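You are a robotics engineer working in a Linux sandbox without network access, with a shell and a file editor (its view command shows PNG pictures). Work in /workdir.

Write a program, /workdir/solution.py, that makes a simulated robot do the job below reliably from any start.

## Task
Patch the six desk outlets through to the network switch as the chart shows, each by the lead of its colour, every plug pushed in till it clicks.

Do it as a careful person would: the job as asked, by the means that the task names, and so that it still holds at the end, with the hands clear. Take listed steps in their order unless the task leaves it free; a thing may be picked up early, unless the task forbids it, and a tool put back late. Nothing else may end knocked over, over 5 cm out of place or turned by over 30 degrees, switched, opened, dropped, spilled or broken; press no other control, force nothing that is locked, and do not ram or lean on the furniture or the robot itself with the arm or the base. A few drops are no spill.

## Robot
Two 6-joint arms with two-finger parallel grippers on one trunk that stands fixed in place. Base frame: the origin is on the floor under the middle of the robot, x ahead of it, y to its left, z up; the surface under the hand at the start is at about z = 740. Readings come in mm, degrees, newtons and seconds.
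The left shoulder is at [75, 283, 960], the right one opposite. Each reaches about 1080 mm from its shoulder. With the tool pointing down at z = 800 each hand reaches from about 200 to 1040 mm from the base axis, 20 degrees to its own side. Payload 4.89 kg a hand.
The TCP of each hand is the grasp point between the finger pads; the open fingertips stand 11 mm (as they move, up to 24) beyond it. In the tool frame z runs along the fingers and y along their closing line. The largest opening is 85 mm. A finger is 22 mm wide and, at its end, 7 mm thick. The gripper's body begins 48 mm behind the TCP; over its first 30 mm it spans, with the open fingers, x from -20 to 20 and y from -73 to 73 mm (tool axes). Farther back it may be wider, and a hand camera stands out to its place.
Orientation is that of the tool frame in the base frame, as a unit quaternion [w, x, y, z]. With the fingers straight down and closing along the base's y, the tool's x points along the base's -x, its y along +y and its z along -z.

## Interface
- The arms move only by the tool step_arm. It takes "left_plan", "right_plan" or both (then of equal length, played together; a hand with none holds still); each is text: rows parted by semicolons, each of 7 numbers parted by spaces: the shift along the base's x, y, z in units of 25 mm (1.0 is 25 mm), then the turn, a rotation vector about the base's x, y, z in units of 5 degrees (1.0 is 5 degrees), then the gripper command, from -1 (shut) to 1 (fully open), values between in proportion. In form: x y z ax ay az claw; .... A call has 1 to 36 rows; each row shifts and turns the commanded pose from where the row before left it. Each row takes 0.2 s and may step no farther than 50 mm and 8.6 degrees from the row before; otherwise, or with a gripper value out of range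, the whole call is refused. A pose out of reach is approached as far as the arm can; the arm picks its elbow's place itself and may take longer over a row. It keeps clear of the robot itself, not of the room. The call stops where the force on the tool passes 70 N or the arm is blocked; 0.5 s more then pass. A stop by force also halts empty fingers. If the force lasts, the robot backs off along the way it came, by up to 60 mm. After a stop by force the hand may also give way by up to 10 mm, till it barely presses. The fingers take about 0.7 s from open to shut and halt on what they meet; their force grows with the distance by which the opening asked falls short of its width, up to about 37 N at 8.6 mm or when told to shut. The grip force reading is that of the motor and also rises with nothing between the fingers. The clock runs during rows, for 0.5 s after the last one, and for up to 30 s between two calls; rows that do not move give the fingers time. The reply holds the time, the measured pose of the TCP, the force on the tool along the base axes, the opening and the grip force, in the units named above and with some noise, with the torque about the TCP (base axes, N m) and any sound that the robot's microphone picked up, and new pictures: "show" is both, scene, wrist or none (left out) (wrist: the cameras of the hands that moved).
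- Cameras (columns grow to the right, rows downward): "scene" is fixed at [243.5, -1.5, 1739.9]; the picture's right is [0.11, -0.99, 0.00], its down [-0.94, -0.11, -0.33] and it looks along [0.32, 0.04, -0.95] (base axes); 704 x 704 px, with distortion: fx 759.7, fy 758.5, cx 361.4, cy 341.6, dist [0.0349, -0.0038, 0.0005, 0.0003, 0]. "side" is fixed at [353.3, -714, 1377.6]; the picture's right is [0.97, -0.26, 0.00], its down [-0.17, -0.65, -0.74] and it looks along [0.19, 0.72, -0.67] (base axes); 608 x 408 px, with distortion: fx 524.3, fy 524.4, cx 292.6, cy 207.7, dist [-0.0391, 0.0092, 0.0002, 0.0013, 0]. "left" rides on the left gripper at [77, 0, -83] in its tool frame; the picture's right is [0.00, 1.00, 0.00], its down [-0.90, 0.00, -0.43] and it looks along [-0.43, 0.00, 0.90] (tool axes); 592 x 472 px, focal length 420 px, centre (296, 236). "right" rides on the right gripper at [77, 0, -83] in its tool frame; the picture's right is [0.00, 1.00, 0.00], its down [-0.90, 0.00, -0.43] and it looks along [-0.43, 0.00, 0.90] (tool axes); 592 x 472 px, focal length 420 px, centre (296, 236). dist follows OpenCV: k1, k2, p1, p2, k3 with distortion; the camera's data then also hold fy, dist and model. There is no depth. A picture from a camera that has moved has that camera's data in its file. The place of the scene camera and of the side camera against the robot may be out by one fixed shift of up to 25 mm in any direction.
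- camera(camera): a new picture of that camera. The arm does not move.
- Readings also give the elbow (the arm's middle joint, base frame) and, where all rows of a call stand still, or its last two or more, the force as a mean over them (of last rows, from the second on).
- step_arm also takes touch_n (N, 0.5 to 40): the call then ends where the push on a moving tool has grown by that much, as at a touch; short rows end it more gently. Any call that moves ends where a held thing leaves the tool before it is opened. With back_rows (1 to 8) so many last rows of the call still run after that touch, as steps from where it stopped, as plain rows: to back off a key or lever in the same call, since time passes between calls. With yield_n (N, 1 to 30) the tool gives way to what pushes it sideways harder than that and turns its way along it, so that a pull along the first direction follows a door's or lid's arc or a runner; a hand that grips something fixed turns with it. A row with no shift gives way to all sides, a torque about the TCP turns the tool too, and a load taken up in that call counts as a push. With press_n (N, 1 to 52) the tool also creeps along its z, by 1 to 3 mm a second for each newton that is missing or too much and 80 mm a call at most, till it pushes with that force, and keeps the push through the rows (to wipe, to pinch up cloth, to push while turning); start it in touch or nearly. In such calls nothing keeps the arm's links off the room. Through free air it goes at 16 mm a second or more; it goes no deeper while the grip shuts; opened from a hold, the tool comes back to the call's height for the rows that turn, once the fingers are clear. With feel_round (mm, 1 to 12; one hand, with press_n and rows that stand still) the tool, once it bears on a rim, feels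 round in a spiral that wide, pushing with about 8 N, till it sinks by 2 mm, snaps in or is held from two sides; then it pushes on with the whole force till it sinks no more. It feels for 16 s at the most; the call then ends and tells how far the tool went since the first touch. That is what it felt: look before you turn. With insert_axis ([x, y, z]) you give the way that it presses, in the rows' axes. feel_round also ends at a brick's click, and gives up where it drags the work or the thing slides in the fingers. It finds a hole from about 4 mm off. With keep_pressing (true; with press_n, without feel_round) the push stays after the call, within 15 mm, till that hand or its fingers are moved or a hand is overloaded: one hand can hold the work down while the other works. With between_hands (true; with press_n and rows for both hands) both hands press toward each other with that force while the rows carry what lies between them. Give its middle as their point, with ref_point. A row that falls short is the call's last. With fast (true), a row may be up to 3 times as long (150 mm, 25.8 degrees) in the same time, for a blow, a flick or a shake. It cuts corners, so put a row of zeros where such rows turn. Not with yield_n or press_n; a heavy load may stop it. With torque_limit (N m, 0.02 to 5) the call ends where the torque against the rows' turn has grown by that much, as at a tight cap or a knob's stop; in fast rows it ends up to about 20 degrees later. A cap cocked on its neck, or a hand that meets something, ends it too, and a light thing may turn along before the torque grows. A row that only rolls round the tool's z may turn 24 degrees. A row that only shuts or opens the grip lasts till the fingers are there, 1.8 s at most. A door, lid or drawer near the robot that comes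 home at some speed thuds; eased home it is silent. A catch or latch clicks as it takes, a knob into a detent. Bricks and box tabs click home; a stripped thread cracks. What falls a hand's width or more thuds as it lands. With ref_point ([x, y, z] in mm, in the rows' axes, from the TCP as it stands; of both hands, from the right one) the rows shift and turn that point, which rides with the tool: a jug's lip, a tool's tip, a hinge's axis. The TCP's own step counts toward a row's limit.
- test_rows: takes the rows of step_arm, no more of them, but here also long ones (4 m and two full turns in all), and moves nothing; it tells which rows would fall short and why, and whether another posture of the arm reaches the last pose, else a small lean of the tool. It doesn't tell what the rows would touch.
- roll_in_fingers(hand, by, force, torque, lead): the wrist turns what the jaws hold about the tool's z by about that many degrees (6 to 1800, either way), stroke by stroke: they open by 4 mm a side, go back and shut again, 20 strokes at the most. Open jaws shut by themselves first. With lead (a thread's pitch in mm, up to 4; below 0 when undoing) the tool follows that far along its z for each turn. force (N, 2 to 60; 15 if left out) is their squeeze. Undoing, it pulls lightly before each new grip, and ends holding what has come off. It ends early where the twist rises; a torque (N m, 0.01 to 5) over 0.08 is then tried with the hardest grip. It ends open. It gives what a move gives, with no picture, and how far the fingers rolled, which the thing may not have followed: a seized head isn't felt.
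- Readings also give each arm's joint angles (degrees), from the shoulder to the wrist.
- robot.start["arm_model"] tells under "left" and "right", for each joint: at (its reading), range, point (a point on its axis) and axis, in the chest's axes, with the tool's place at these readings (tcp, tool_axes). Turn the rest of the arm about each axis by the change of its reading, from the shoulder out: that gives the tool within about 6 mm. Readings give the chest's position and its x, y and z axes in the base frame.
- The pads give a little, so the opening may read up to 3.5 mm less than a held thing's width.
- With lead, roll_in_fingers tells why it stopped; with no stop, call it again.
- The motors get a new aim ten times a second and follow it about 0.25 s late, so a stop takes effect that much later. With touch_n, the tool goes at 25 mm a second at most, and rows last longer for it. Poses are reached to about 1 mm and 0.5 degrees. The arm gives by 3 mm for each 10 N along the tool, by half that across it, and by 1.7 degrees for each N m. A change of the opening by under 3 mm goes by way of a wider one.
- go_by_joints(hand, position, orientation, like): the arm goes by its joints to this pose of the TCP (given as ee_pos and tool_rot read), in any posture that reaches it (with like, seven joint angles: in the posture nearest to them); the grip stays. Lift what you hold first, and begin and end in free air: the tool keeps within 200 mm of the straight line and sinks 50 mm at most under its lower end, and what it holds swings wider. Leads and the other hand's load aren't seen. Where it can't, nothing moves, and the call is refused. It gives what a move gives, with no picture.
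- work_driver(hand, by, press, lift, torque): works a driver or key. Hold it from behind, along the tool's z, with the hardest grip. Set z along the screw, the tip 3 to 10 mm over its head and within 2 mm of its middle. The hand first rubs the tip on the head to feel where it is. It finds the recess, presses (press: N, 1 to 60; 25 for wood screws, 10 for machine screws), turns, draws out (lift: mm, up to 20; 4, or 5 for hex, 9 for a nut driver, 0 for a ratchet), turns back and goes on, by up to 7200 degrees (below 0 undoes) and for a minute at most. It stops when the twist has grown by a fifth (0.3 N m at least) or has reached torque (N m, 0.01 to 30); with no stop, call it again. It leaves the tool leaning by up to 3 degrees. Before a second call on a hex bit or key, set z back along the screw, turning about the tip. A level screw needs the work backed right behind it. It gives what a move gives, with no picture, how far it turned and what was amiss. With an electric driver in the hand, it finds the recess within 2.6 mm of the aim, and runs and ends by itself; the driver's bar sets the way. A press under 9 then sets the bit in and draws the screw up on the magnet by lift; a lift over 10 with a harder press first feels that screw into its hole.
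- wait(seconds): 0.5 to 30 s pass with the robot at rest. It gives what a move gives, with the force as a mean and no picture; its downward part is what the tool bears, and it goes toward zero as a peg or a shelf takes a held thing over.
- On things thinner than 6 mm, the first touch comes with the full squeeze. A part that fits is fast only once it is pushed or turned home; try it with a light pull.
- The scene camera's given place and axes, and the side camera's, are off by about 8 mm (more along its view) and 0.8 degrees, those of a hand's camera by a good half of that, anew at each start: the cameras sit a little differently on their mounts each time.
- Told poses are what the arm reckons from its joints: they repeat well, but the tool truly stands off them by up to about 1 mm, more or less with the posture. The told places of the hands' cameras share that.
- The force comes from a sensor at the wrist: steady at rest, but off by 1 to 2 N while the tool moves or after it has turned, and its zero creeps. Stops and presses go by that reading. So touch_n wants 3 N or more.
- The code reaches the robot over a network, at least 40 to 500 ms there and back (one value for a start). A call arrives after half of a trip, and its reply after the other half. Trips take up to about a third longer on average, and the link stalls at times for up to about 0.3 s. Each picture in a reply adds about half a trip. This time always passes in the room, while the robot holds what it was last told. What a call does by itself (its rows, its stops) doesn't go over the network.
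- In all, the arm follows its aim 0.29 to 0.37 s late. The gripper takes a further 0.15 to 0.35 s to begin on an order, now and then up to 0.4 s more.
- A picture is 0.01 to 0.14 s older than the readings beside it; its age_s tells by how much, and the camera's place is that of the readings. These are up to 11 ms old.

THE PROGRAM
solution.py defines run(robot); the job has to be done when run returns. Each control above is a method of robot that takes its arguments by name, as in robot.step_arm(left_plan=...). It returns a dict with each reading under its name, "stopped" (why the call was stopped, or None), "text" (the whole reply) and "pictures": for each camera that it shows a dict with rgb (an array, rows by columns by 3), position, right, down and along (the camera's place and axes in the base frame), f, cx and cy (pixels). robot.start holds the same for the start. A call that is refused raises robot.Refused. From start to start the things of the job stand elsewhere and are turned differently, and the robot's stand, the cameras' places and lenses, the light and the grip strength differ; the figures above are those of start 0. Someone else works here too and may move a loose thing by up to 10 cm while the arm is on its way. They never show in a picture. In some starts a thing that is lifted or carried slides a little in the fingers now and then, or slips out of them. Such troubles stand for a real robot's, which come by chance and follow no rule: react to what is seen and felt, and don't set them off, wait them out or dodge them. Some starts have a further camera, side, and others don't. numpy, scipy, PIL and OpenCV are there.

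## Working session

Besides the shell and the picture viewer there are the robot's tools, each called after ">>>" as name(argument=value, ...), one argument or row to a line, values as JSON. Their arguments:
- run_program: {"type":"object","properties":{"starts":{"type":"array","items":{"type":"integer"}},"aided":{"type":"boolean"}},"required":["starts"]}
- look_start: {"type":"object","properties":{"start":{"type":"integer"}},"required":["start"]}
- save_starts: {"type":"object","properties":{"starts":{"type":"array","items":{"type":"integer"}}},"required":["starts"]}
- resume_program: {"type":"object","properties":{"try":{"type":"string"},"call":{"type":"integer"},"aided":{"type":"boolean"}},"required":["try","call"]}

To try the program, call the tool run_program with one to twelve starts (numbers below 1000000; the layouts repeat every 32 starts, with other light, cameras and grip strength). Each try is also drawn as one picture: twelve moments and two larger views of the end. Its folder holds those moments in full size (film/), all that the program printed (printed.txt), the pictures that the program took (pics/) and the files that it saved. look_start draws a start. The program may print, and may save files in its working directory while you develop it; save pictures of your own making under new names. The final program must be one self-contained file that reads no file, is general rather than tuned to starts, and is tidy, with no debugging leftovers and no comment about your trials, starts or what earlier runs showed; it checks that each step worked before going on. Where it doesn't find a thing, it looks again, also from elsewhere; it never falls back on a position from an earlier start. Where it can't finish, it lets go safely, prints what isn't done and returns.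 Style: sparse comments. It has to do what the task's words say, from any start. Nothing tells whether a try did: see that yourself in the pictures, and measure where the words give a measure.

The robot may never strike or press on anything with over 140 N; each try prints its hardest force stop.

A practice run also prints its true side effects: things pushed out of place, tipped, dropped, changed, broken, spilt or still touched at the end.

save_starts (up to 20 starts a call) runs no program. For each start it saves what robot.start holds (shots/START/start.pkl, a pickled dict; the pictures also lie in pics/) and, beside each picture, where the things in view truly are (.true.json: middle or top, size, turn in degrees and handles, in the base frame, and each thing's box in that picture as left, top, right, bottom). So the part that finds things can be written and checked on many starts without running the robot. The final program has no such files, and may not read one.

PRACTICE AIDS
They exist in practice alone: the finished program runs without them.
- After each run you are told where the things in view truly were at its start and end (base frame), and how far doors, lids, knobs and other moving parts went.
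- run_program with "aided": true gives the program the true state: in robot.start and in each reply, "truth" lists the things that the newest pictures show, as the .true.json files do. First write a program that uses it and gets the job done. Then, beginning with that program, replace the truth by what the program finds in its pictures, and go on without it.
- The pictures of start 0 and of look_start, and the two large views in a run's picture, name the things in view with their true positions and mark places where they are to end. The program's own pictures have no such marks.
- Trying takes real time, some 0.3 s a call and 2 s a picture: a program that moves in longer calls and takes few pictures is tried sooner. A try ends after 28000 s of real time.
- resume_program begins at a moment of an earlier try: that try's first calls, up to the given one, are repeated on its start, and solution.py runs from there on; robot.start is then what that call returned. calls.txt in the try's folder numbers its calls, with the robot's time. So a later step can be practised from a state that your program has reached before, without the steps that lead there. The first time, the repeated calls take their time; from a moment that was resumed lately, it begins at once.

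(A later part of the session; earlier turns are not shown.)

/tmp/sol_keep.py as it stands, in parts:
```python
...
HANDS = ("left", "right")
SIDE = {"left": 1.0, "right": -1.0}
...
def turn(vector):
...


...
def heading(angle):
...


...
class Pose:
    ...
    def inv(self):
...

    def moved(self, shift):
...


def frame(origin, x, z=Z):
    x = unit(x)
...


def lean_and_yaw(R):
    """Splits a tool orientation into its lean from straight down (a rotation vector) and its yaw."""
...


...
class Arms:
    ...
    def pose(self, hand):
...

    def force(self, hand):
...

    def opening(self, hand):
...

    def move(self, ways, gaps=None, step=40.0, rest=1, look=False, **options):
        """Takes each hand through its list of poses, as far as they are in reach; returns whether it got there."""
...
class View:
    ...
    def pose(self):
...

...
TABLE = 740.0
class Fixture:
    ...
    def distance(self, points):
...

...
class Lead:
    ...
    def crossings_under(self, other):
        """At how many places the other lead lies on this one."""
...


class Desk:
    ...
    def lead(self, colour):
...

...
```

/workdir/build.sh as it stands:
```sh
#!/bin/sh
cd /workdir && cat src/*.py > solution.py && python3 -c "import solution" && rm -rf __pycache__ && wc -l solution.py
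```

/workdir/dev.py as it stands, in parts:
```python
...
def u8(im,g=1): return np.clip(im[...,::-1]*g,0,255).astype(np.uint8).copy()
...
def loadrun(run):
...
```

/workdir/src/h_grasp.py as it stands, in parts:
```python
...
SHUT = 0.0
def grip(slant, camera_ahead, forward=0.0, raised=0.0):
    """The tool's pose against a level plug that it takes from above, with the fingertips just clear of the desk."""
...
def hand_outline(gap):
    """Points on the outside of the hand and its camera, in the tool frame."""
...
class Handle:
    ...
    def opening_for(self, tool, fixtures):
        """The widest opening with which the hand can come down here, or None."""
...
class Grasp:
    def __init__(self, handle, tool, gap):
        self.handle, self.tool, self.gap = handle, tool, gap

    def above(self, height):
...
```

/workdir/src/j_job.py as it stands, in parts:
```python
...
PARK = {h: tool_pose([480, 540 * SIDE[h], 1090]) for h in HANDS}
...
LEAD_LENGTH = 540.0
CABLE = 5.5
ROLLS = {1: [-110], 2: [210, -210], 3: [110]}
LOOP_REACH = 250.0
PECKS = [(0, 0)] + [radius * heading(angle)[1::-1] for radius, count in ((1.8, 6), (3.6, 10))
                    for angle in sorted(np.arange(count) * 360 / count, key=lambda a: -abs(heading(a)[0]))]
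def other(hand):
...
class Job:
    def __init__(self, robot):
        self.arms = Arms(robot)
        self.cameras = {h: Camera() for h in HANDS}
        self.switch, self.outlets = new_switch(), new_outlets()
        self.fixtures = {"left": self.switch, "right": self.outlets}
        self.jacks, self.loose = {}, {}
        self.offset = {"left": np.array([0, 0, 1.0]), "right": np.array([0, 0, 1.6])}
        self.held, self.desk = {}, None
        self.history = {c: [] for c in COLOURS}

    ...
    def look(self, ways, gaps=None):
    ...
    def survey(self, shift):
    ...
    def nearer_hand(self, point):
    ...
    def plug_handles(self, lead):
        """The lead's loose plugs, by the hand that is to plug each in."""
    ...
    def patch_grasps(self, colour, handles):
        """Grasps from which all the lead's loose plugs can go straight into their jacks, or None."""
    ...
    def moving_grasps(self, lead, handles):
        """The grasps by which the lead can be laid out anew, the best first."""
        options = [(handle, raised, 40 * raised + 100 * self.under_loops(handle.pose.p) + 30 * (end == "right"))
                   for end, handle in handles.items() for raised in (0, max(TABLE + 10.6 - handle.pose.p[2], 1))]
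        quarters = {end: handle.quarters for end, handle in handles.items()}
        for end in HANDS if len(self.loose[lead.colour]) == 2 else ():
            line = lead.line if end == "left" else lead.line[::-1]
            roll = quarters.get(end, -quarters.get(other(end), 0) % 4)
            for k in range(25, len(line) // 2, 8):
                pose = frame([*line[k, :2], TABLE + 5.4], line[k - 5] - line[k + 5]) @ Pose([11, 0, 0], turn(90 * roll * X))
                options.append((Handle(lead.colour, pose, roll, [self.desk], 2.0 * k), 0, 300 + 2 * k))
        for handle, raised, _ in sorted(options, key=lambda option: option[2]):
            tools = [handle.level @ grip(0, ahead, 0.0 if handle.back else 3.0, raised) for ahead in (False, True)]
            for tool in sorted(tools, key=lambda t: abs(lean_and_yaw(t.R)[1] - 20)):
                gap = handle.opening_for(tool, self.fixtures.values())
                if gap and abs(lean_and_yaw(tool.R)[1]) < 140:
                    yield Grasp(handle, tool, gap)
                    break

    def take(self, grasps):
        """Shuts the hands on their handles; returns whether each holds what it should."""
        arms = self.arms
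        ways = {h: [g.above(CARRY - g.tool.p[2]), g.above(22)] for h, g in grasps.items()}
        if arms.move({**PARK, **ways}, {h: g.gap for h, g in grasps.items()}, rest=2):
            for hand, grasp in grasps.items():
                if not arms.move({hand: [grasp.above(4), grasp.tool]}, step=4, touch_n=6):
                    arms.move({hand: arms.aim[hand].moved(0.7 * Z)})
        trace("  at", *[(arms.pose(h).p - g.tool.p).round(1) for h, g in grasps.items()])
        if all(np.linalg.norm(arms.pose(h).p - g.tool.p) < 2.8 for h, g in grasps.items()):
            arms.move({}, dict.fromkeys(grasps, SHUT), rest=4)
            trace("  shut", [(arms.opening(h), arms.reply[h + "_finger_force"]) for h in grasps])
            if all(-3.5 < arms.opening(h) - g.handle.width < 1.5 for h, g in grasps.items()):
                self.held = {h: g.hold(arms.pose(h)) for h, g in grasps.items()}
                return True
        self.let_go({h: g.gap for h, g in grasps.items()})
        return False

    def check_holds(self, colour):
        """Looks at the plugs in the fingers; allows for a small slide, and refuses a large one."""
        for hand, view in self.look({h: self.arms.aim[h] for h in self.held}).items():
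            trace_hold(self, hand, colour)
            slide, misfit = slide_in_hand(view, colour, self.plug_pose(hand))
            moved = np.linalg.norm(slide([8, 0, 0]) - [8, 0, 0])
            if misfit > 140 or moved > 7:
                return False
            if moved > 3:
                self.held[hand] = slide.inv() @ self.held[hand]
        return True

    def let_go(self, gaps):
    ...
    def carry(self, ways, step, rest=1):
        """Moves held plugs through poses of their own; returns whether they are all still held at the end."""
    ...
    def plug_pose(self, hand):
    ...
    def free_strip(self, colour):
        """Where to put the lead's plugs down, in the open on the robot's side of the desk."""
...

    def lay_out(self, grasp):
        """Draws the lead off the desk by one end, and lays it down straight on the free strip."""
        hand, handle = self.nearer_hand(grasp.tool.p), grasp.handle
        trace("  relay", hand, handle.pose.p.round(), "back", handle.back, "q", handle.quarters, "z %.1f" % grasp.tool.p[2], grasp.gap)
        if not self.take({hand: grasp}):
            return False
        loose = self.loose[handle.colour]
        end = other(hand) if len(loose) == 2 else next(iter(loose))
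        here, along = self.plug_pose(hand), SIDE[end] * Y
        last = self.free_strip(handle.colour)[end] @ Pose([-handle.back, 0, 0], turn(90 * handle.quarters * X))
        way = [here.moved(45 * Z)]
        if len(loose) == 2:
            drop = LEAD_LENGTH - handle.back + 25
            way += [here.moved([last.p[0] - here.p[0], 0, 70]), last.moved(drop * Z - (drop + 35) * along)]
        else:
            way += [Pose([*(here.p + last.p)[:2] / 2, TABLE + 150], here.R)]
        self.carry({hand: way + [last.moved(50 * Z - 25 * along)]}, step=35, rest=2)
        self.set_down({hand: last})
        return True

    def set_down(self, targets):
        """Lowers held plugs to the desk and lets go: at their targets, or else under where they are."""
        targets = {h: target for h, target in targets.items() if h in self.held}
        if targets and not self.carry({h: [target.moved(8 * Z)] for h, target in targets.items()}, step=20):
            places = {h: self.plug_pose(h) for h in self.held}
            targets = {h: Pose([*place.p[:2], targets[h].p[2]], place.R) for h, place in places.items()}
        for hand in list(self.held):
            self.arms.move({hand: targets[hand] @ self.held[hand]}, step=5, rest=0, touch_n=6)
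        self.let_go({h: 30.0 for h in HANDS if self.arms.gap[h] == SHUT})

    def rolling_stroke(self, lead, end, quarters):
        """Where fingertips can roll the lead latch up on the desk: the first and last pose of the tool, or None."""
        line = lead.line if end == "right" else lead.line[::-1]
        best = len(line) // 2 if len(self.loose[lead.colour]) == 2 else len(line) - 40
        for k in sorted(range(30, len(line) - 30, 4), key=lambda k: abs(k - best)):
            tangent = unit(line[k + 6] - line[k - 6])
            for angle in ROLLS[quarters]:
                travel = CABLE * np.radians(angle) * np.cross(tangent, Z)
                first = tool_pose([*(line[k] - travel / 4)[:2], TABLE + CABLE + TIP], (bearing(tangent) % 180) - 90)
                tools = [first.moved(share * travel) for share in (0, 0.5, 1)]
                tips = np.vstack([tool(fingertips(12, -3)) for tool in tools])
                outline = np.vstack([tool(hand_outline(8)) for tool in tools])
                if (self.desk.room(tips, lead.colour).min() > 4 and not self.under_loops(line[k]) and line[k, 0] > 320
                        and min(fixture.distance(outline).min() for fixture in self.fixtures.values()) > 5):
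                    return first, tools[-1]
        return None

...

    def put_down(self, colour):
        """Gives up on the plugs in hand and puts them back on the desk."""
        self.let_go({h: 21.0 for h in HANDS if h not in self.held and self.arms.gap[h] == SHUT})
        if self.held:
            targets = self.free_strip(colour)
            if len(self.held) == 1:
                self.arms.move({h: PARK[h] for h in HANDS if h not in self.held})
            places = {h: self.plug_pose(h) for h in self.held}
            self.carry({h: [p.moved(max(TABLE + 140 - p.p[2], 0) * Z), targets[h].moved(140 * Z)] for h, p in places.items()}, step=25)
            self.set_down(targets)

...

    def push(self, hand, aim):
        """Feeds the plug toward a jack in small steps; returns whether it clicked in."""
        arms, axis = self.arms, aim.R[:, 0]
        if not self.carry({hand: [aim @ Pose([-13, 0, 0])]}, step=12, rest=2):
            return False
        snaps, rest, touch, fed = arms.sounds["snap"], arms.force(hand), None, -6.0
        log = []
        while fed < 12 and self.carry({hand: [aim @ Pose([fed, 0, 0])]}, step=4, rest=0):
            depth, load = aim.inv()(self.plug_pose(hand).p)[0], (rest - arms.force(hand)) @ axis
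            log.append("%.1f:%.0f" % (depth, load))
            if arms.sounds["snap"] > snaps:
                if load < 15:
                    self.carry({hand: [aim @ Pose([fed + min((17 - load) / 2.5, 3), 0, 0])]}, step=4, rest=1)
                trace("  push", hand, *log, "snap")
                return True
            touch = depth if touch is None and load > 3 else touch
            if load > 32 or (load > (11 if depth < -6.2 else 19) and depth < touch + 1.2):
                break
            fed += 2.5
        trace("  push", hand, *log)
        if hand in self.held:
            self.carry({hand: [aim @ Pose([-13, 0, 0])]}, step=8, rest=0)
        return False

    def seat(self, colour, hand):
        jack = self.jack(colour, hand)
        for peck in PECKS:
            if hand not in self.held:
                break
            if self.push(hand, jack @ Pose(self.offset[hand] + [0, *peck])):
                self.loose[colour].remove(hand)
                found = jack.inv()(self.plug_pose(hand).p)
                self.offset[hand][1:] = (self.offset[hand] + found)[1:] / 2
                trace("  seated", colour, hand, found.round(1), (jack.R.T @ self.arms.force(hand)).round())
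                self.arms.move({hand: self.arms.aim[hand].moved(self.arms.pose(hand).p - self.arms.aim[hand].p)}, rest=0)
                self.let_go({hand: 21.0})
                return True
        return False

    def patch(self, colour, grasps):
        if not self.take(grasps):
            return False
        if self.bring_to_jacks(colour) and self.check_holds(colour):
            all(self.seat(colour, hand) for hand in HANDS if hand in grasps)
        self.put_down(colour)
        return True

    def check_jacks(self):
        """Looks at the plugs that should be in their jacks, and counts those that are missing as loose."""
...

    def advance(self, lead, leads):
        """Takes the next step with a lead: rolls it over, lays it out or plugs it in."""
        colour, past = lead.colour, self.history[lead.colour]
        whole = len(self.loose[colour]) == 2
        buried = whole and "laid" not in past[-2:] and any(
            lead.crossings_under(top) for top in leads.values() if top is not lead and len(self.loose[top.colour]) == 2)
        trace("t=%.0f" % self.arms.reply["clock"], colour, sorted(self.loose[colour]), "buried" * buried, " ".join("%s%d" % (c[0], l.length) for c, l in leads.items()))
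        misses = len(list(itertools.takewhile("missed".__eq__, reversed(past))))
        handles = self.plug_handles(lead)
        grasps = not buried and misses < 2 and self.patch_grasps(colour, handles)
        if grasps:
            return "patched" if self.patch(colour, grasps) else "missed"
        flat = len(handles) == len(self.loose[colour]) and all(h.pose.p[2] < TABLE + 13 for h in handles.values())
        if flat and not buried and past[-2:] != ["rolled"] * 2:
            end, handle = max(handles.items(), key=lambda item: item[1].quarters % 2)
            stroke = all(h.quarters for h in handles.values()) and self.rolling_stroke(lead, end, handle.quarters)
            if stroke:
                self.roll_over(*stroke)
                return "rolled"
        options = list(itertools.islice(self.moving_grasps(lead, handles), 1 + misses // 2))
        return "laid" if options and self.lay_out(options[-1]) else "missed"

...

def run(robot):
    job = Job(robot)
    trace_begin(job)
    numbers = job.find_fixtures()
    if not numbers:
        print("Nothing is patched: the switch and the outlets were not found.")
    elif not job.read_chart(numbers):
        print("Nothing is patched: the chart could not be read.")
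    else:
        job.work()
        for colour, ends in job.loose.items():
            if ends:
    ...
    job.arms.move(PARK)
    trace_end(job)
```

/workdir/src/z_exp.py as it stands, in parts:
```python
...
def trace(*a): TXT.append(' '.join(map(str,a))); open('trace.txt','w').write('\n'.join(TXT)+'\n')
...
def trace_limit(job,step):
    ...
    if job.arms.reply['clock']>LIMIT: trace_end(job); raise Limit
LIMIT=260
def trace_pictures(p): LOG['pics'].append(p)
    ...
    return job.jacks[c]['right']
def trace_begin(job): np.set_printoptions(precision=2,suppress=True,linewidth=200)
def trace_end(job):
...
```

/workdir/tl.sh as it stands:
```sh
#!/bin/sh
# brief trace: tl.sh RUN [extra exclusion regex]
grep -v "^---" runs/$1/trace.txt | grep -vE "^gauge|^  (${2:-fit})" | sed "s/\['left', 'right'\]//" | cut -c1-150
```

```bash
cd /workdir && python3 - <<'EOF'
p='src/j_job.py'; s=open(p).read()
a=s.index("    def rolling_stroke("); b=s.index("    def put_down(")
s=s[:a]+s[b:]
s=s.replace('''CABLE = 5.5
ROLLS = {1: [-110], 2: [210, -210], 3: [110]}
''','''PASSING = -30
''')
a=s.index("        flat = len(handles)"); b=s.index("        options = list(itertools.islice(")
s=s[:a]+s[b:]
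a=s.index("        for handle, raised, _ in sorted(options"); b=s.index("    def take(")
s=s[:a]+'''        for handle, raised, _ in sorted(options, key=lambda option: option[2]):
            rolled = handle.quarters and not handle.back and len(self.loose[lead.colour]) == 2
            for slant, ahead in itertools.product((PASSING, 0) if rolled else (0,), (True, False)):
                tool = handle.level @ grip(slant, ahead, 0.0 if handle.back else 3.0, raised)
                gap = handle.opening_for(tool, self.fixtures.values())
                if gap and abs(lean_and_yaw(tool.R)[1]) < 125:
                    yield Grasp(handle, tool, gap, slant)
                    break

'''+s[b:]
a=s.index("    def lay_out("); b=s.index("    def set_down(")
s=s[:a]+'''    def lay_out(self, grasp):
        """Draws the lead off the desk by one end, and lays it down straight on the free strip."""
        hand, handle = self.nearer_hand(grasp.tool.p), grasp.handle
        trace("  relay", hand, handle.pose.p.round(), "back", handle.back, "q", handle.quarters, "z %.1f" % grasp.tool.p[2], grasp.gap, grasp.slant)
        if not self.take({hand: grasp}):
            return False
        loose, back, targets = self.loose[handle.colour], handle.back, self.free_strip(handle.colour)
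        here = self.plug_pose(hand)
        way = [here.moved(45 * Z)]
        if len(loose) == 2:
            way.append(here.moved([targets[hand].p[0] - here.p[0], 0, 70]))
        if grasp.slant and self.carry({hand: way}, step=35, rest=0):
            way = []
            if self.hand_over(hand, handle.quarters):
                hand, back = other(hand), 70
        if hand in self.held:
            end = other(hand) if len(loose) == 2 else next(iter(loose))
            hold, along, drop = self.held[hand], SIDE[end] * Y, LEAD_LENGTH - back + 25
            last = targets[end].moved(-back * along) @ grip(0, hold.R[0, 0] > 0) @ hold.inv()
            if len(loose) == 2:
                way.append(last.moved(drop * Z - (drop + 35) * along))
            else:
                way.append(Pose([*(here.p + last.p)[:2] / 2, TABLE + 150], here.R))
            self.carry({hand: way + [last.moved(50 * Z - 25 * along)]}, step=35, rest=2)
            self.set_down({hand: last})
        return True

    def hand_over(self, giver, quarters):
        """Lets a rolled lead hang from its plug, and has the other hand take the cable from the latch side."""
        arms, taker = self.arms, other(giver)
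        plug = frame([440, 0, TABLE + LEAD_LENGTH - 20], Z, heading(-90 * SIDE[giver] + 45 * (quarters - 2)))
        hold = grip(PASSING, True, -60, -11)
        tool = plug @ hold
        if not self.carry({giver: [plug.moved(60 * Z), plug]}, step=35, rest=3):
            return False
        if arms.move({taker: [tool @ Pose([0, 0, -130]), tool @ Pose([0, 0, -50])]}, {taker: 40.0}) and arms.move({taker: tool}, step=10):
            trace_pass(self)
            arms.move({}, {taker: SHUT}, rest=4)
            trace("  passed", arms.opening(taker), arms.force(taker))
            if 2 < arms.opening(taker) < 8:
                self.held[taker] = hold
                del self.held[giver]
        free = other(next(iter(self.held)))
        arms.move({}, {free: 40.0}, rest=3)
        arms.move({free: [arms.aim[free] @ Pose([0, 0, -130]), PARK[free]]})
        return free == giver

'''+s[b:]
s=s.replace('''        self.let_go({h: 30.0 for h in HANDS if self.arms.gap[h] == SHUT})
''','''        self.let_go({h: 30.0 for h in list(self.held)})
''')
open(p,'w').write(s)
p='src/h_grasp.py'; s=open(p).read()
s=s.replace('''    def __init__(self, handle, tool, gap):
        self.handle, self.tool, self.gap = handle, tool, gap
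''','''    def __init__(self, handle, tool, gap, slant=0):
        self.handle, self.tool, self.gap, self.slant = handle, tool, gap, slant
''')
open(p,'w').write(s)
p='src/z_exp.py'; s=open(p).read()
s=s.replace("def trace_begin","""def trace_pass(job): job.look({h:job.arms.aim[h] for h in HANDS})
def trace_begin""")
open(p,'w').write(s)
EOF
cat > /tmp/t.py <<'EOF'
exec(open('/workdir/dev.py').read())
for giver in HANDS:
  for q in (1,2,3):
    for ah in (True,False):
        plug = frame([440, 0, 1260], Z, heading(-90 * SIDE[giver] + 45 * (q - 2)))
        held=Pose(R=turn(-90*q*X))@grip(-30,ah,3)
        a=plug@held; b=plug@grip(-30,True,-60,-11)
        d=min(cKDTree(a(hand_outline(g1))).query(b(hand_outline(g2)))[0].min() for g1,g2 in ((13,40),(40,6)))
        print(giver,q,ah,a.R[:,2].round(2),b.R[:,2].round(2),round(lean_and_yaw(a.R)[1]),round(lean_and_yaw(b.R)[1]),round(d))
EOF
python3 /tmp/t.py
```

```text
left 1 True [ 0.61 -0.61 -0.5 ] [ 0.61  0.61 -0.5 ] 135 -135 3
left 1 False [ 0.61 -0.61 -0.5 ] [ 0.61  0.61 -0.5 ] -45 -135 3
left 2 True [ 0.   -0.87 -0.5 ] [-0.    0.87 -0.5 ] 90 -90 32
left 2 False [ 0.   -0.87 -0.5 ] [-0.    0.87 -0.5 ] -90 -90 32
left 3 True [-0.61 -0.61 -0.5 ] [-0.61  0.61 -0.5 ] 45 -45 3
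left 3 False [-0.61 -0.61 -0.5 ] [-0.61  0.61 -0.5 ] -135 -45 3
right 1 True [-0.61  0.61 -0.5 ] [-0.61 -0.61 -0.5 ] -45 45 3
right 1 False [-0.61  0.61 -0.5 ] [-0.61 -0.61 -0.5 ] 135 45 3
right 2 True [-0.    0.87 -0.5 ] [-0.   -0.87 -0.5 ] -90 90 32
right 2 False [-0.    0.87 -0.5 ] [-0.   -0.87 -0.5 ] 90 90 32
right 3 True [ 0.61  0.61 -0.5 ] [ 0.61 -0.61 -0.5 ] -135 135 3
right 3 False [ 0.61  0.61 -0.5 ] [ 0.61 -0.61 -0.5 ] 45 135 3
```

```bash
cd /workdir && python3 - <<'EOF'
p='src/j_job.py'; s=open(p).read()
s=s.replace('''        plug = frame([440, 0, TABLE + LEAD_LENGTH - 20], Z, heading(-90 * SIDE[giver] + 45 * (quarters - 2)))
        hold = grip(PASSING, True, -60, -11)
        tool = plug @ hold
''','''        plug, faced = (frame([440, 0, TABLE + LEAD_LENGTH - 20], Z, heading(swing * (quarters - 2) - 90 * SIDE[giver]))
                       for swing in (62, 28))
        hold = grip(PASSING, True, -80, -11)
        tool = faced @ hold
''')
s=s.replace("hand, back = other(hand), 70","hand, back = other(hand), 80")
s=s.replace("self.held[taker] = hold\n","self.held[taker] = hold.moved(80 * X)\n")
open(p,'w').write(s)
EOF
cat > /tmp/t.py <<'EOF'
exec(open('/workdir/dev.py').read())
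for giver in HANDS[:1]:
  for quarters in (1,2,3):
    for ah in (True,False):
        q=quarters
        plug, faced = (frame([440, 0, TABLE + LEAD_LENGTH - 20], Z, heading(swing * (quarters - 2) - 90 * SIDE[giver])) for swing in (62, 28))
        held=Pose(R=turn(-90*q*X))@grip(-30,ah,3)
        a=plug@held; b=faced@grip(-30,True,-80,-11)
        d=min(cKDTree(a(hand_outline(g1))).query(b(hand_outline(g2)))[0].min() for g1,g2 in ((13,40),(40,6)))
        print(giver,q,ah,a.R[:,2].round(2),b.R[:,2].round(2),round(lean_and_yaw(a.R)[1]),round(lean_and_yaw(b.R)[1]),round(d))
EOF
python3 /tmp/t.py; ./build.sh
```

```text
left 1 True [ 0.41 -0.76 -0.5 ] [ 0.41  0.76 -0.5 ] 118 -118 28
left 1 False [ 0.41 -0.76 -0.5 ] [ 0.41  0.76 -0.5 ] -62 -118 28
left 2 True [ 0.   -0.87 -0.5 ] [-0.    0.87 -0.5 ] 90 -90 41
left 2 False [ 0.   -0.87 -0.5 ] [-0.    0.87 -0.5 ] -90 -90 41
left 3 True [-0.41 -0.76 -0.5 ] [-0.41  0.76 -0.5 ] 62 -62 28
left 3 False [-0.41 -0.76 -0.5 ] [-0.41  0.76 -0.5 ] -118 -62 28
1260 solution.py
```

>>> run_program(
  starts=[15,19,25],
)

```text
start 15: the program ran to its end; ended at 270 s after 139 calls; force stops 0; side effects: none; picture: runs/018_start15/film.png
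truly, at the start (base frame, mm): patch lead middle [670.0, 29.0, 746.0]; patch plug middle [692.0, 294.0, 747.0], turned 53.0 degrees; patch plug middle [651.0, -236.0, 747.0], turned -97.0 degrees; patch lead middle [402.0, 4.0, 743.0]; patch plug middle [447.0, 266.0, 745.0], turned 170.0 degrees; patch plug middle [358.0, -257.0, 745.0], turned -10.0 degrees; patch lead middle [667.0, 75.0, 745.0]; patch plug middle [645.0, 337.0, 745.0], turned -173.0 degrees; patch plug middle [666.0, -189.0, 745.0], turned -3.0 degrees; patch lead middle [673.0, 131.0, 745.0]; patch plug middle [658.0, 394.0, 745.0], turned -177.0 degrees; patch plug middle [699.0, -132.0, 745.0], turned 8.0 degrees; patch lead middle [603.0, 87.0, 743.0]; patch plug middle [580.0, 352.0, 745.0], turned -175.0 degrees; patch plug middle [625.0, -176.0, 745.0], turned 5.0 degrees; patch lead middle [479.0, 100.0, 743.0]
truly, at the end (base frame, mm): patch lead middle [627.0, 134.0, 791.0]; patch plug middle [697.0, 264.0, 787.0], turned 90.0 degrees; patch plug middle [733.0, 3.0, 787.0], turned -89.0 degrees; patch lead middle [654.0, 150.0, 804.0]; patch plug middle [697.0, 316.0, 787.0], turned 90.0 degrees; patch plug middle [733.0, -32.0, 787.0], turned -90.0 degrees; patch lead middle [372.0, 62.0, 743.0]; patch plug middle [360.0, -203.0, 745.0], turned -3.0 degrees; patch plug middle [375.0, 326.0, 746.0], turned 180.0 degrees; patch lead middle [533.0, -196.0, 745.0]; patch plug middle [491.0, -14.0, 746.0], turned 159.0 degrees; patch plug middle [693.0, -151.0, 745.0], turned 145.0 degrees; patch lead middle [602.0, 87.0, 743.0]; patch plug middle [580.0, 351.0, 745.0], turned -175.0 degrees; patch plug middle [625.0, -177.0, 745.0], turned 5.0 degrees; patch lead middle [478.0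, 100.0, 743.0]
END t=270 {'snap': 4, 'pop': 0} {'orange': {'left', 'right'}, 'green': {'left', 'right'}, 'blue': {'left', 'right'}, 'purple': {'left', 'right'}}

start 19: the program ran to its end; ended at 285 s after 132 calls; force stops 0; side effects: none; picture: runs/018_start19/film.png
truly, at the start (base frame, mm): patch lead middle [594.0, -40.0, 743.0]; patch plug middle [618.0, 225.0, 745.0], turned 176.0 degrees; patch plug middle [561.0, -303.0, 745.0], turned -7.0 degrees; patch lead middle [545.0, 94.0, 743.0]; patch plug middle [544.0, 359.0, 745.0], turned -180.0 degrees; patch plug middle [547.0, -171.0, 745.0], turned 0.0 degrees; patch lead middle [685.0, -28.0, 743.0]; patch plug middle [726.0, 234.0, 745.0], turned 172.0 degrees; patch plug middle [643.0, -290.0, 745.0], turned -10.0 degrees; patch lead middle [587.0, 32.0, 745.0]; patch plug middle [581.0, 296.0, 745.0], turned 0.0 degrees; patch plug middle [596.0, -233.0, 745.0], turned -180.0 degrees; patch lead middle [726.0, 87.0, 743.0]; patch plug middle [743.0, 352.0, 745.0], turned 176.0 degrees; patch plug middle [709.0, -177.0, 745.0], turned -4.0 degrees; patch lead middle [639.0, 86.0, 743.0]
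truly, at the end (base frame, mm): patch lead middle [513.0, 15.0, 744.0]; patch plug middle [506.0, -242.0, 745.0], turned -23.0 degrees; patch plug middle [470.0, 274.0, 745.0], turned -176.0 degrees; patch lead middle [542.0, 94.0, 743.0]; patch plug middle [544.0, 360.0, 745.0], turned -180.0 degrees; patch plug middle [522.0, -169.0, 745.0], turned -14.0 degrees; patch lead middle [685.0, -28.0, 743.0]; patch plug middle [726.0, 234.0, 745.0], turned 172.0 degrees; patch plug middle [643.0, -290.0, 745.0], turned -10.0 degrees; patch lead middle [704.0, 21.0, 794.0]; patch plug middle [747.0, 188.0, 787.0], turned 90.0 degrees; patch plug middle [784.0, -153.0, 787.0], turned -90.0 degrees; patch lead middle [726.0, 87.0, 743.0]; patch plug middle [743.0, 352.0, 745.0], turned 176.0 degrees; patch plug middle [709.0, -177.0, 745.0], turned -4.0 degrees; patch lead middle [639.0, 86.0, 743.0]
END t=285 {'snap': 2, 'pop': 0} {'red': {'right', 'left'}, 'orange': {'right', 'left'}, 'yellow': {'right', 'left'}, 'green': {'right', 'left'}, 'purple': {'right', 'left'}}

start 25: the program ran to its end; ended at 277 s after 176 calls; force stops 0; side effects: none; picture: runs/018_start25/film.png
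truly, at the start (base frame, mm): patch lead middle [680.0, -132.0, 761.0]; patch plug middle [775.0, -249.0, 780.0], turned -168.0 degrees; patch plug middle [588.0, -275.0, 747.0], turned -35.0 degrees; patch lead middle [479.0, -26.0, 743.0]; patch plug middle [458.0, 238.0, 745.0], turned -175.0 degrees; patch plug middle [501.0, -290.0, 745.0], turned 5.0 degrees; patch lead middle [744.0, -21.0, 743.0]; patch plug middle [738.0, 244.0, 745.0], turned -179.0 degrees; patch plug middle [750.0, -286.0, 745.0], turned 1.0 degrees; patch lead middle [609.0, 8.0, 743.0]; patch plug middle [603.0, 273.0, 745.0], turned -176.0 degrees; patch plug middle [609.0, -257.0, 745.0], turned 0.0 degrees; patch lead middle [685.0, 6.0, 743.0]; patch plug middle [671.0, 271.0, 745.0], turned -177.0 degrees; patch plug middle [697.0, -259.0, 745.0], turned 3.0 degrees; patch lead middle [536.0, 30.0, 743.0]
truly, at the end (base frame, mm): patch lead middle [680.0, -101.0, 761.0]; patch plug middle [792.0, -264.0, 778.0], turned -76.0 degrees; patch plug middle [564.0, -186.0, 748.0], turned -8.0 degrees; patch lead middle [479.0, -26.0, 743.0]; patch plug middle [458.0, 238.0, 745.0], turned -175.0 degrees; patch plug middle [501.0, -290.0, 745.0], turned 5.0 degrees; patch lead middle [744.0, -21.0, 743.0]; patch plug middle [738.0, 244.0, 745.0], turned -179.0 degrees; patch plug middle [750.0, -286.0, 745.0], turned 1.0 degrees; patch lead middle [518.0, 144.0, 756.0]; patch plug middle [417.0, -41.0, 745.0], turned 0.0 degrees; patch plug middle [747.0, 188.0, 787.0], turned 90.0 degrees; patch lead middle [685.0, 6.0, 743.0]; patch plug middle [671.0, 271.0, 745.0], turned -177.0 degrees; patch plug middle [697.0, -259.0, 745.0], turned 3.0 degrees; patch lead middle [536.0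, 30.0, 743.0]
END t=277 {'snap': 1, 'pop': 0} {'red': {'left', 'right'}, 'orange': {'left', 'right'}, 'yellow': {'left', 'right'}, 'green': {'left', 'right'}, 'blue': {'right'}, 'purple': {'left', 'right'}}
```

```bash
cd /workdir && for s in 15 19 25; do ./tl.sh 018_start$s "at|in hand|jack|push|seated|shut" | head -24; done
```

```text
t=32 red  buried r546 o544 y546 g544 b542 p546
  fit red [ 650.7 -242.7  746.   -92.1    2.5    0.1] [99, 25, 39, 8]
  relay right [ 651. -243.  747.] back 0.0 q 3 z 768.5 25.0 -30
  passed 4.4 [ 0.1  0.1 -0.7]
t=103 red   r544 o542 y546 g544 b546 p544
  fit red [360.6 375.2 745.6  85.7   0.1   1.5] [11, 92, 62, 88]
  fit red [ 329.1 -167.1  746.   -89.7    1.8   -1.1] [12, 88, 61, 93]
t=166 yellow   o546 y546 g546 b546 p546
  fit yellow [448.4 272.3 745.2  80.9  -0.4   2.6] [13, 101, 69, 97]
  fit yellow [ 357.5 -263.2  745.3  -99.8    0.4   -1.5] [15, 93, 69, 99]
t=229 green  buried o546 g546 b548 p544
  fit green [644.8 345.8 744.9  92.9   0.9  -1.5] [19, 91, 67, 95]
  fit green [ 665.5 -195.6  744.8  -93.2    1.9    1. ] [13, 105, 69, 100]
  relay right [ 665. -196.  745.] back 0.0 q 0 z 764.8 27.7 0
END t=270 {'snap': 4, 'pop': 0} {'orange': {'left', 'right'}, 'green': {'left', 'right'}, 'blue': {'left', 'right'}, 'purple': {'left', 'right'}}
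t=33 blue   r544 o542 y542 g546 b542 p544
  fit blue [580.8 302.5 745.7  89.9  -3.1  -1.9] [68, 43, 13, 50]
  fit blue [ 596.  -239.6  745.3  -88.8    1.5    3. ] [67, 51, 12, 45]
  relay left [581. 302. 745.] back 0.0 q 2 z 767.1 27.7 -30
  passed 3.5 [ 3.3 -4.2 -1.6]
t=107 blue   r544 o542 y542 g546 b542 p542
  fit blue [469.6 277.9 746.8  88.5   0.2   1.9] [112, 25, 44, 13]
  fit blue [ 465.4 -266.8  747.   -89.3    2.    -0.6] [114, 14, 51, 29]
  relay left [470. 278. 747.] back 0.0 q 3 z 768.5 25.0 -30
  passed 3.5 [1.2 1.7 2.5]
t=179 blue   r544 o542 y542 g546 b544 p544
  fit blue [471.9 277.4 744.6  90.    0.1   1.9] [16, 101, 67, 95]
  fit blue [ 427.4 -263.9  745.3  -97.4   -0.5   -0.6] [15, 99, 74, 105]
t=244 red   r544 o542 y542 g546 p544
  fit red [617.9 231.1 745.   86.2  -0.6  -1.2] [14, 93, 63, 97]
  fit red [ 560.5 -309.   744.2  -96.9    1.5    1.1] [13, 100, 64, 97]
  patch grasp left None False
  relay right [ 560. -309.  745.] back 0.0 q 0 z 764.8 27.7 0
END t=285 {'snap': 2, 'pop': 0} {'red': {'right', 'left'}, 'orange': {'right', 'left'}, 'yellow': {'right', 'left'}, 'green': {'right', 'left'}, 'purp
t=32 blue  buried r558 o544 y546 g546 b546 p546
  fit blue [601.1 278.9 744.3  94.   -0.5  -1.2] [16, 95, 68, 101]
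  fit blue [ 608.7 -263.9  744.6  -89.1    1.8    1.7] [15, 109, 73, 103]
  relay left [601. 279. 745.] back 0.0 q 0 z 764.8 27.7 0
t=84 blue   r558 o542 y546 g546 b542 p546
  fit blue [411.8 326.2 744.6  90.3   0.2   2.1] [17, 101, 67, 95]
  fit blue [ 408.6 -217.5  744.8  -89.9    1.2   -0.4] [15, 101, 73, 106]
  ! call 173 stopped in row 2 (right hand): the force on the tool changed by as much as was asked; the commanded pose now lies on the row's line, as f
END t=277 {'snap': 1, 'pop': 0} {'red': {'left', 'right'}, 'orange': {'left', 'right'}, 'yellow': {'left', 'right'}, 'green': {'left', 'right'}, 'blue
```

```bash
cd /workdir && ./tl.sh 018_start25 "fit" | sed -n '5,22p'; export OMP_NUM_THREADS=1 && cat > /tmp/v1.py <<'EOF'
exec(open('/workdir/dev.py').read())
L,V,sw,ou=loadrun('018_start19')
ims=[]
for i,p in enumerate(L['pics']):
    if len(p)==2 and all(p[h]['position'][2]>1180 and abs(p[h]['position'][1])<200 and p[h]['position'][0]<560 for h in p):
        print(i); ims+= [u8(V(i,h).rgb,1.2) for h in HANDS]
L,V,sw,ou=loadrun('018_start25')
for i,h in L['holds']:
    for k in h: ims.append(u8(V(i,k).rgb,1.2))
ims=ims[:6]
rows=[np.hstack(ims[k:k+3]) for k in (0,3)]
cv2.imwrite('/tmp/a.png',np.vstack(rows))
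EOF
python3 /tmp/v1.py
```

```text
t=84 blue   r558 o542 y546 g546 b542 p546
  at [ 0.1 -0.4  0.5] [-0.   0.4  0.3]
  shut [(13.6, 37.9), (13.6, 37.2)]
  in hand [ 0.8  0.4 -0.  -2.7 -0.3] 50
  in hand [ 0.2 -0.3 -0.1 -3.2 -0.4] 21
  push left -7.0:1 -5.8:5 -4.4:9 -3.6:13 -0.1:11 snap
  seated blue left [ 0.4 -0.   1. ] [-17.   4.   5.]
  push right -8.5:4 -6.2:6 -6.0:9 -5.1:12 -4.6:16 -4.3:21 -4.0:25 -3.8:28
  push right -7.2:3 -6.3:5 -5.9:8 -4.9:12 -4.2:16 -3.5:19 -2.9:23 -2.9:26
  push right -7.1:4 -6.9:7 -6.7:12
  push right -7.7:4 -7.6:8 -7.5:11
  push right -7.5:4 -7.3:7 -7.2:11 -4.8:12 -4.1:16 -3.2:19 -2.8:22 -2.6:26
  push right -6.7:3 -6.0:6 -5.4:9 -4.6:12 -3.9:16 -3.3:19 -2.4:23 -2.3:27
  push right -7.2:4 -7.0:8 -6.9:11
  push right -7.7:4 -7.5:7 -7.3:12
  push right -7.3:3 -7.1:8 -6.9:12
  push right -7.5:4 -7.3:8 -7.3:14
  push right -7.7:3 -7.6:7 -7.4:12
11
16
```

View /tmp/a.png

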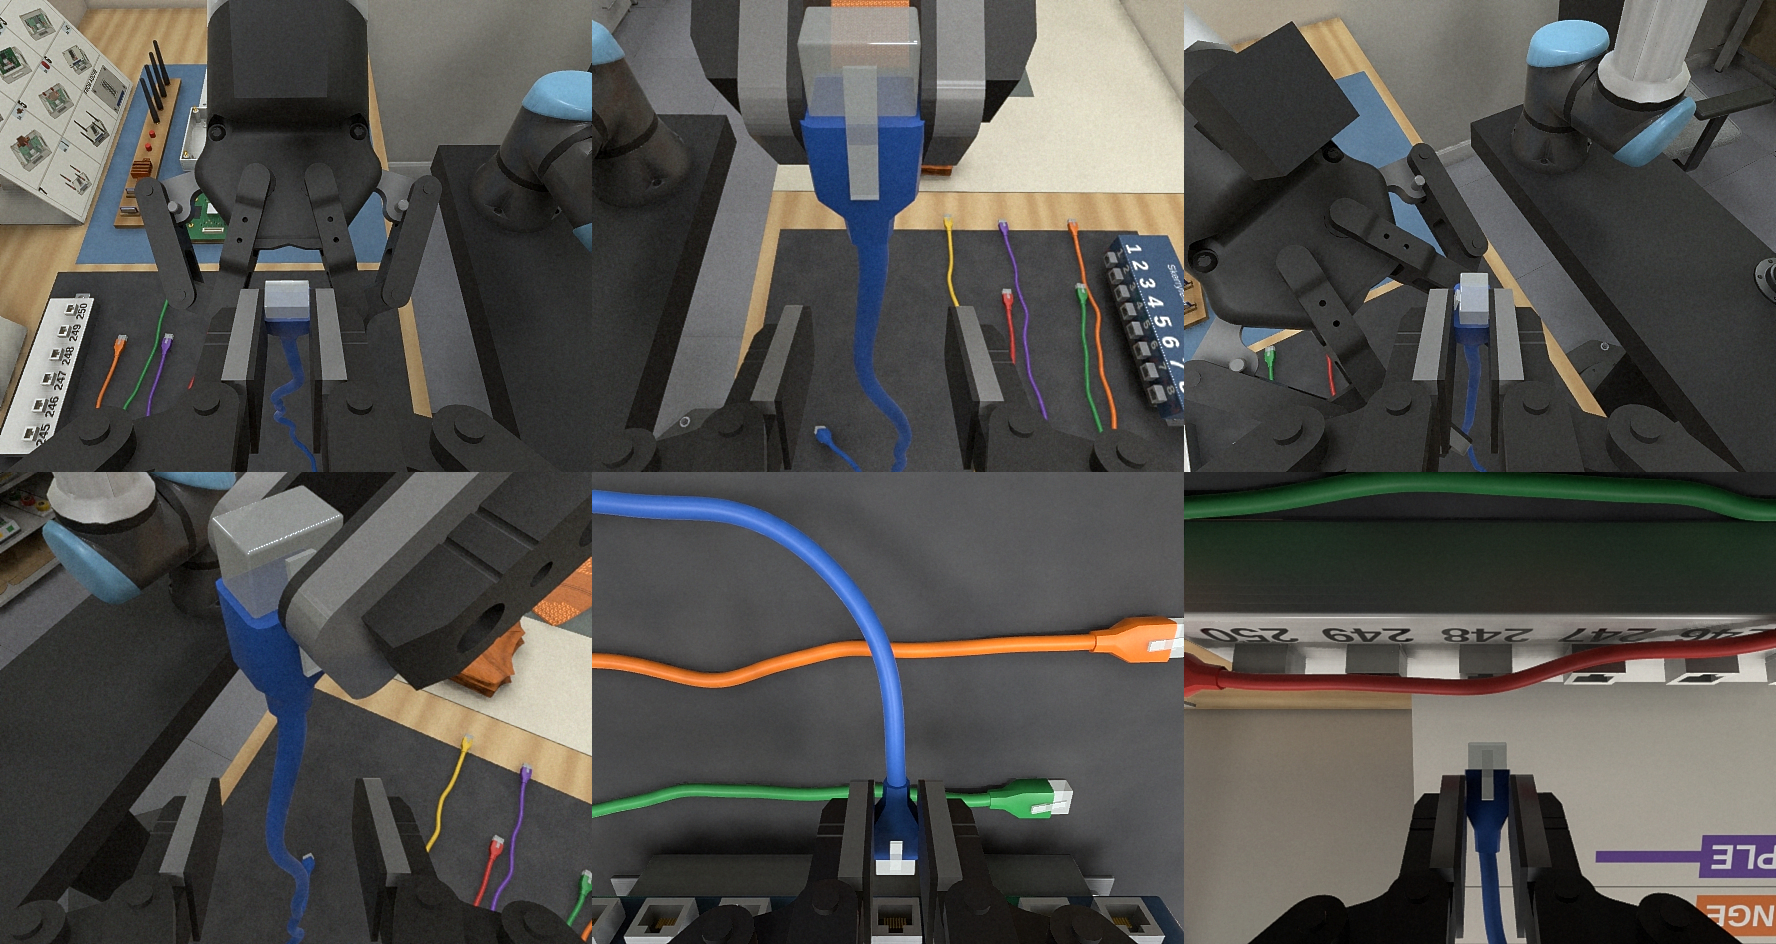

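```bash
cd /workdir && grep -A6 "t=169" runs/015_start25/trace.txt | cut -c1-420; sed -n '84,99p' runs/015_start25/calls.txt; ls runs/015_start25/desk0*.jpg
```

```text
t=169 green ['left', 'right'] r0/540 o0/544 y1/546 g0/552 b0/542 p1/546
  relay left [745.  51. 745.] back 210.0 q 0 z 764.8 25
  at [0.3 0.2 0. ]
  shut [(4.3, 38.3)]
  ! call 95 stopped in row 8 (left hand): the force on the tool passed its limit at 70 N (the readings are from after the stop); the commanded pose is now the measured one []
--- call 99
t=211 green ['left', 'right'] r0/540 o0/544 y1/546 g0/540 b0/544 p1/546
84 166.3 s test_rows
85 169.2 s step_arm
86 172.7 s test_rows
87 177.1 s step_arm
88 179.3 s step_arm
89 181.8 s step_arm
90 182.1 s test_rows
91 190.2 s step_arm
92 190.4 s test_rows
93 194.4 s step_arm
94 194.7 s test_rows
95 197.0 s step_arm
96 198.3 s step_arm
97 200.3 s step_arm
98 200.5 s test_rows
99 203.4 s step_arm
runs/015_start25/desk015.jpg
runs/015_start25/desk038.jpg
runs/015_start25/desk061.jpg
runs/015_start25/desk085.jpg
```

```bash
cd /workdir && python3 - <<'EOF'
p='src/j_job.py'; s=open(p).read()
s=s.replace('''        loose, back, targets = self.loose[handle.colour], handle.back, self.free_strip(handle.colour)
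''','''        loose, targets = self.loose[handle.colour], self.free_strip(handle.colour)
        back, quarters = handle.back, handle.quarters
''')
s=s.replace('''            if self.hand_over(hand, handle.quarters):
                hand, back = other(hand), 80
''','''            if self.hand_over(hand, quarters):
                hand, back, quarters = other(hand), PASSED, 0
''')
s=s.replace('''            hold, along, drop = self.held[hand], SIDE[end] * Y, LEAD_LENGTH - back + 25
            last = targets[end].moved(-back * along) @ grip(0, hold.R[0, 0] > 0) @ hold.inv()
''','''            along, drop = SIDE[end] * Y, LEAD_LENGTH - back + 25
            last = targets[end] @ Pose([-back, 0, 0], turn(90 * quarters * X))
            last = last.moved(max(TABLE + 2 - (last @ self.held[hand])(hand_outline(12))[:, 2].min(), 0) * Z)
''')
s=s.replace("grip(PASSING, True, -80, -11)","grip(PASSING, True, 0, -11)")
s=s.replace("        tool = faced @ hold\n","        tool = faced.moved(-PASSED * Z) @ hold\n")
s=s.replace("hold.moved(80 * X)","hold")
s=s.replace("PASSING = -30\n","PASSING, PASSED = -30, 80.0\n")
s=s.replace('''            moved = np.linalg.norm(slide([8, 0, 0]) - [8, 0, 0])
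            if misfit > 140 or moved > 7:
''','''            moved = np.linalg.norm(slide([8, 0, 0]) - [8, 0, 0])
            if misfit > 140 or moved > 7 or slide.p[0] < -3:
''')
a=s.index("    def push("); b=s.index("    def patch(")
s=s[:a]+'''    def push(self, hand, aim):
        """Feeds the plug toward a jack in small steps; tells whether it clicked, met the rim or jammed."""
        arms, axis = self.arms, aim.R[:, 0]
        if not self.carry({hand: [aim @ Pose([-13, 0, 0])]}, step=12, rest=2):
            return "jam"
        snaps, rest, touch, outcome = arms.sounds["snap"], arms.force(hand), None, "jam"
        log = []
        for fed in np.arange(-6, 12, 2.5):
            if not self.carry({hand: [aim @ Pose([fed, 0, 0])]}, step=4, rest=0):
                break
            depth, load = aim.inv()(self.plug_pose(hand).p)[0], (rest - arms.force(hand)) @ axis
            log.append("%.1f:%.0f" % (depth, load))
            if arms.sounds["snap"] > snaps:
                self.carry({hand: [aim @ Pose([fed + np.clip((17 - load) / 2.5, 0, 3), 0, 0])]}, step=4, rest=0)
                trace("  push", hand, *log, "snap")
                return "click"
            touch = depth if touch is None and load > 3 else touch
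            if load > (11 if depth < -6.2 else 19) and depth < touch + 1.2:
                outcome = "rim"
                break
            if load > 30 or depth > 1:
                break
        trace("  push", hand, *log, outcome)
        if hand in self.held:
            self.carry({hand: [aim @ Pose([-13, 0, 0])]}, step=8, rest=0)
        return outcome

    def seat(self, colour, hand):
        """Tries the plug at the jack's measured place and then round it; returns whether it clicked in."""
        jack, jams = self.jack(colour, hand), 0
        for peck in PECKS:
            outcome = self.push(hand, jack @ Pose(self.offset[hand] + [0, *peck]))
            if outcome == "click":
                self.loose[colour].remove(hand)
                if hand in self.held:
                    found = jack.inv()(self.plug_pose(hand).p)
                    self.offset[hand][1:] += np.clip(found - self.offset[hand], -1.5, 1.5)[1:] / 2
                    trace("  seated", colour, hand, found.round(1), (jack.R.T @ self.arms.force(hand)).round())
                self.arms.move({hand: Pose(self.arms.pose(hand).p, self.arms.aim[hand].R)}, rest=0)
                self.let_go({hand: 21.0})
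                return True
            jams += outcome == "jam"
            if hand not in self.held or jams > 2 or (outcome == "jam" and not self.check_holds(colour)):
                break
        return False

'''+s[b:]
a=s.index("    def advance("); b=s.index("def run(")
s=s[:a]+'''    def advance(self, lead, leads, aside):
        """Plugs a lead in if it lies ready, and otherwise lays it out; tells which, or that the grasp missed."""
        colour, past = lead.colour, self.history[lead.colour]
        buried = len(self.loose[colour]) == 2 and colour != self.on_top and any(
            lead.crossings_under(top) for top in leads.values() if top is not lead and len(self.loose[top.colour]) == 2)
        trace("t=%.0f" % self.arms.reply["clock"], colour, sorted(self.loose[colour]), "buried" * buried, "aside" * aside, " ".join("%s%d" % (c[0], l.length) for c, l in leads.items() if not 530 < l.length < 555))
        misses = len(list(itertools.takewhile("missed".__eq__, reversed(past))))
        handles = self.plug_handles(lead)
        grasps = not (aside or buried or misses > 1) and self.patch_grasps(colour, handles)
        if grasps:
            return "patched" if self.patch(colour, grasps) else "missed"
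        options = list(itertools.islice(self.moving_grasps(lead, handles), 1 + misses // 2))
        if options and self.lay_out(options[-1]):
            self.on_top = colour
            return "laid"
        return "missed"

    def work(self):
        """Goes from the left outlet to the right, since each lead arches over the outlets to the left of its own."""
        for step in range(60):
            if self.arms.sounds["pop"] or not any(self.loose.values()):
                self.check_jacks()
            waiting = [c for c, ends in self.loose.items() if ends and len(self.history[c]) < 18]
            if not waiting:
                break
            trace_limit(self, step)
            turn_for = min(waiting, key=lambda c: (len(self.history[c]) // 9, self.jacks[c]["right"]))
            leads = self.survey(20 * (step % 3 - 1))
            draped = [c for c, lead in leads.items() if len(self.loose[c]) == 2 and len(self.history[c]) < 4
                      and (self.outlets.distance(lead.line) < -2).sum() > 8]
            colour = turn_for if turn_for in draped else next(iter(draped), turn_for)
            self.history[colour].append(self.advance(leads[colour], leads, colour != turn_for) if colour in leads else "missed")


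'''+s[b:]
s=s.replace("        self.held, self.desk = {}, None\n","        self.held, self.desk, self.on_top = {}, None, None\n")
open(p,'w').write(s)
p='src/z_exp.py'; s=open(p).read()
s=s.replace("LIMIT=260","LIMIT=1300")
s=s.replace("def trace_pass(job): job.look({h:job.arms.aim[h] for h in HANDS})","def trace_pass(job): pass")
open(p,'w').write(s)
EOF
./build.sh
```

```text
1274 solution.py
```

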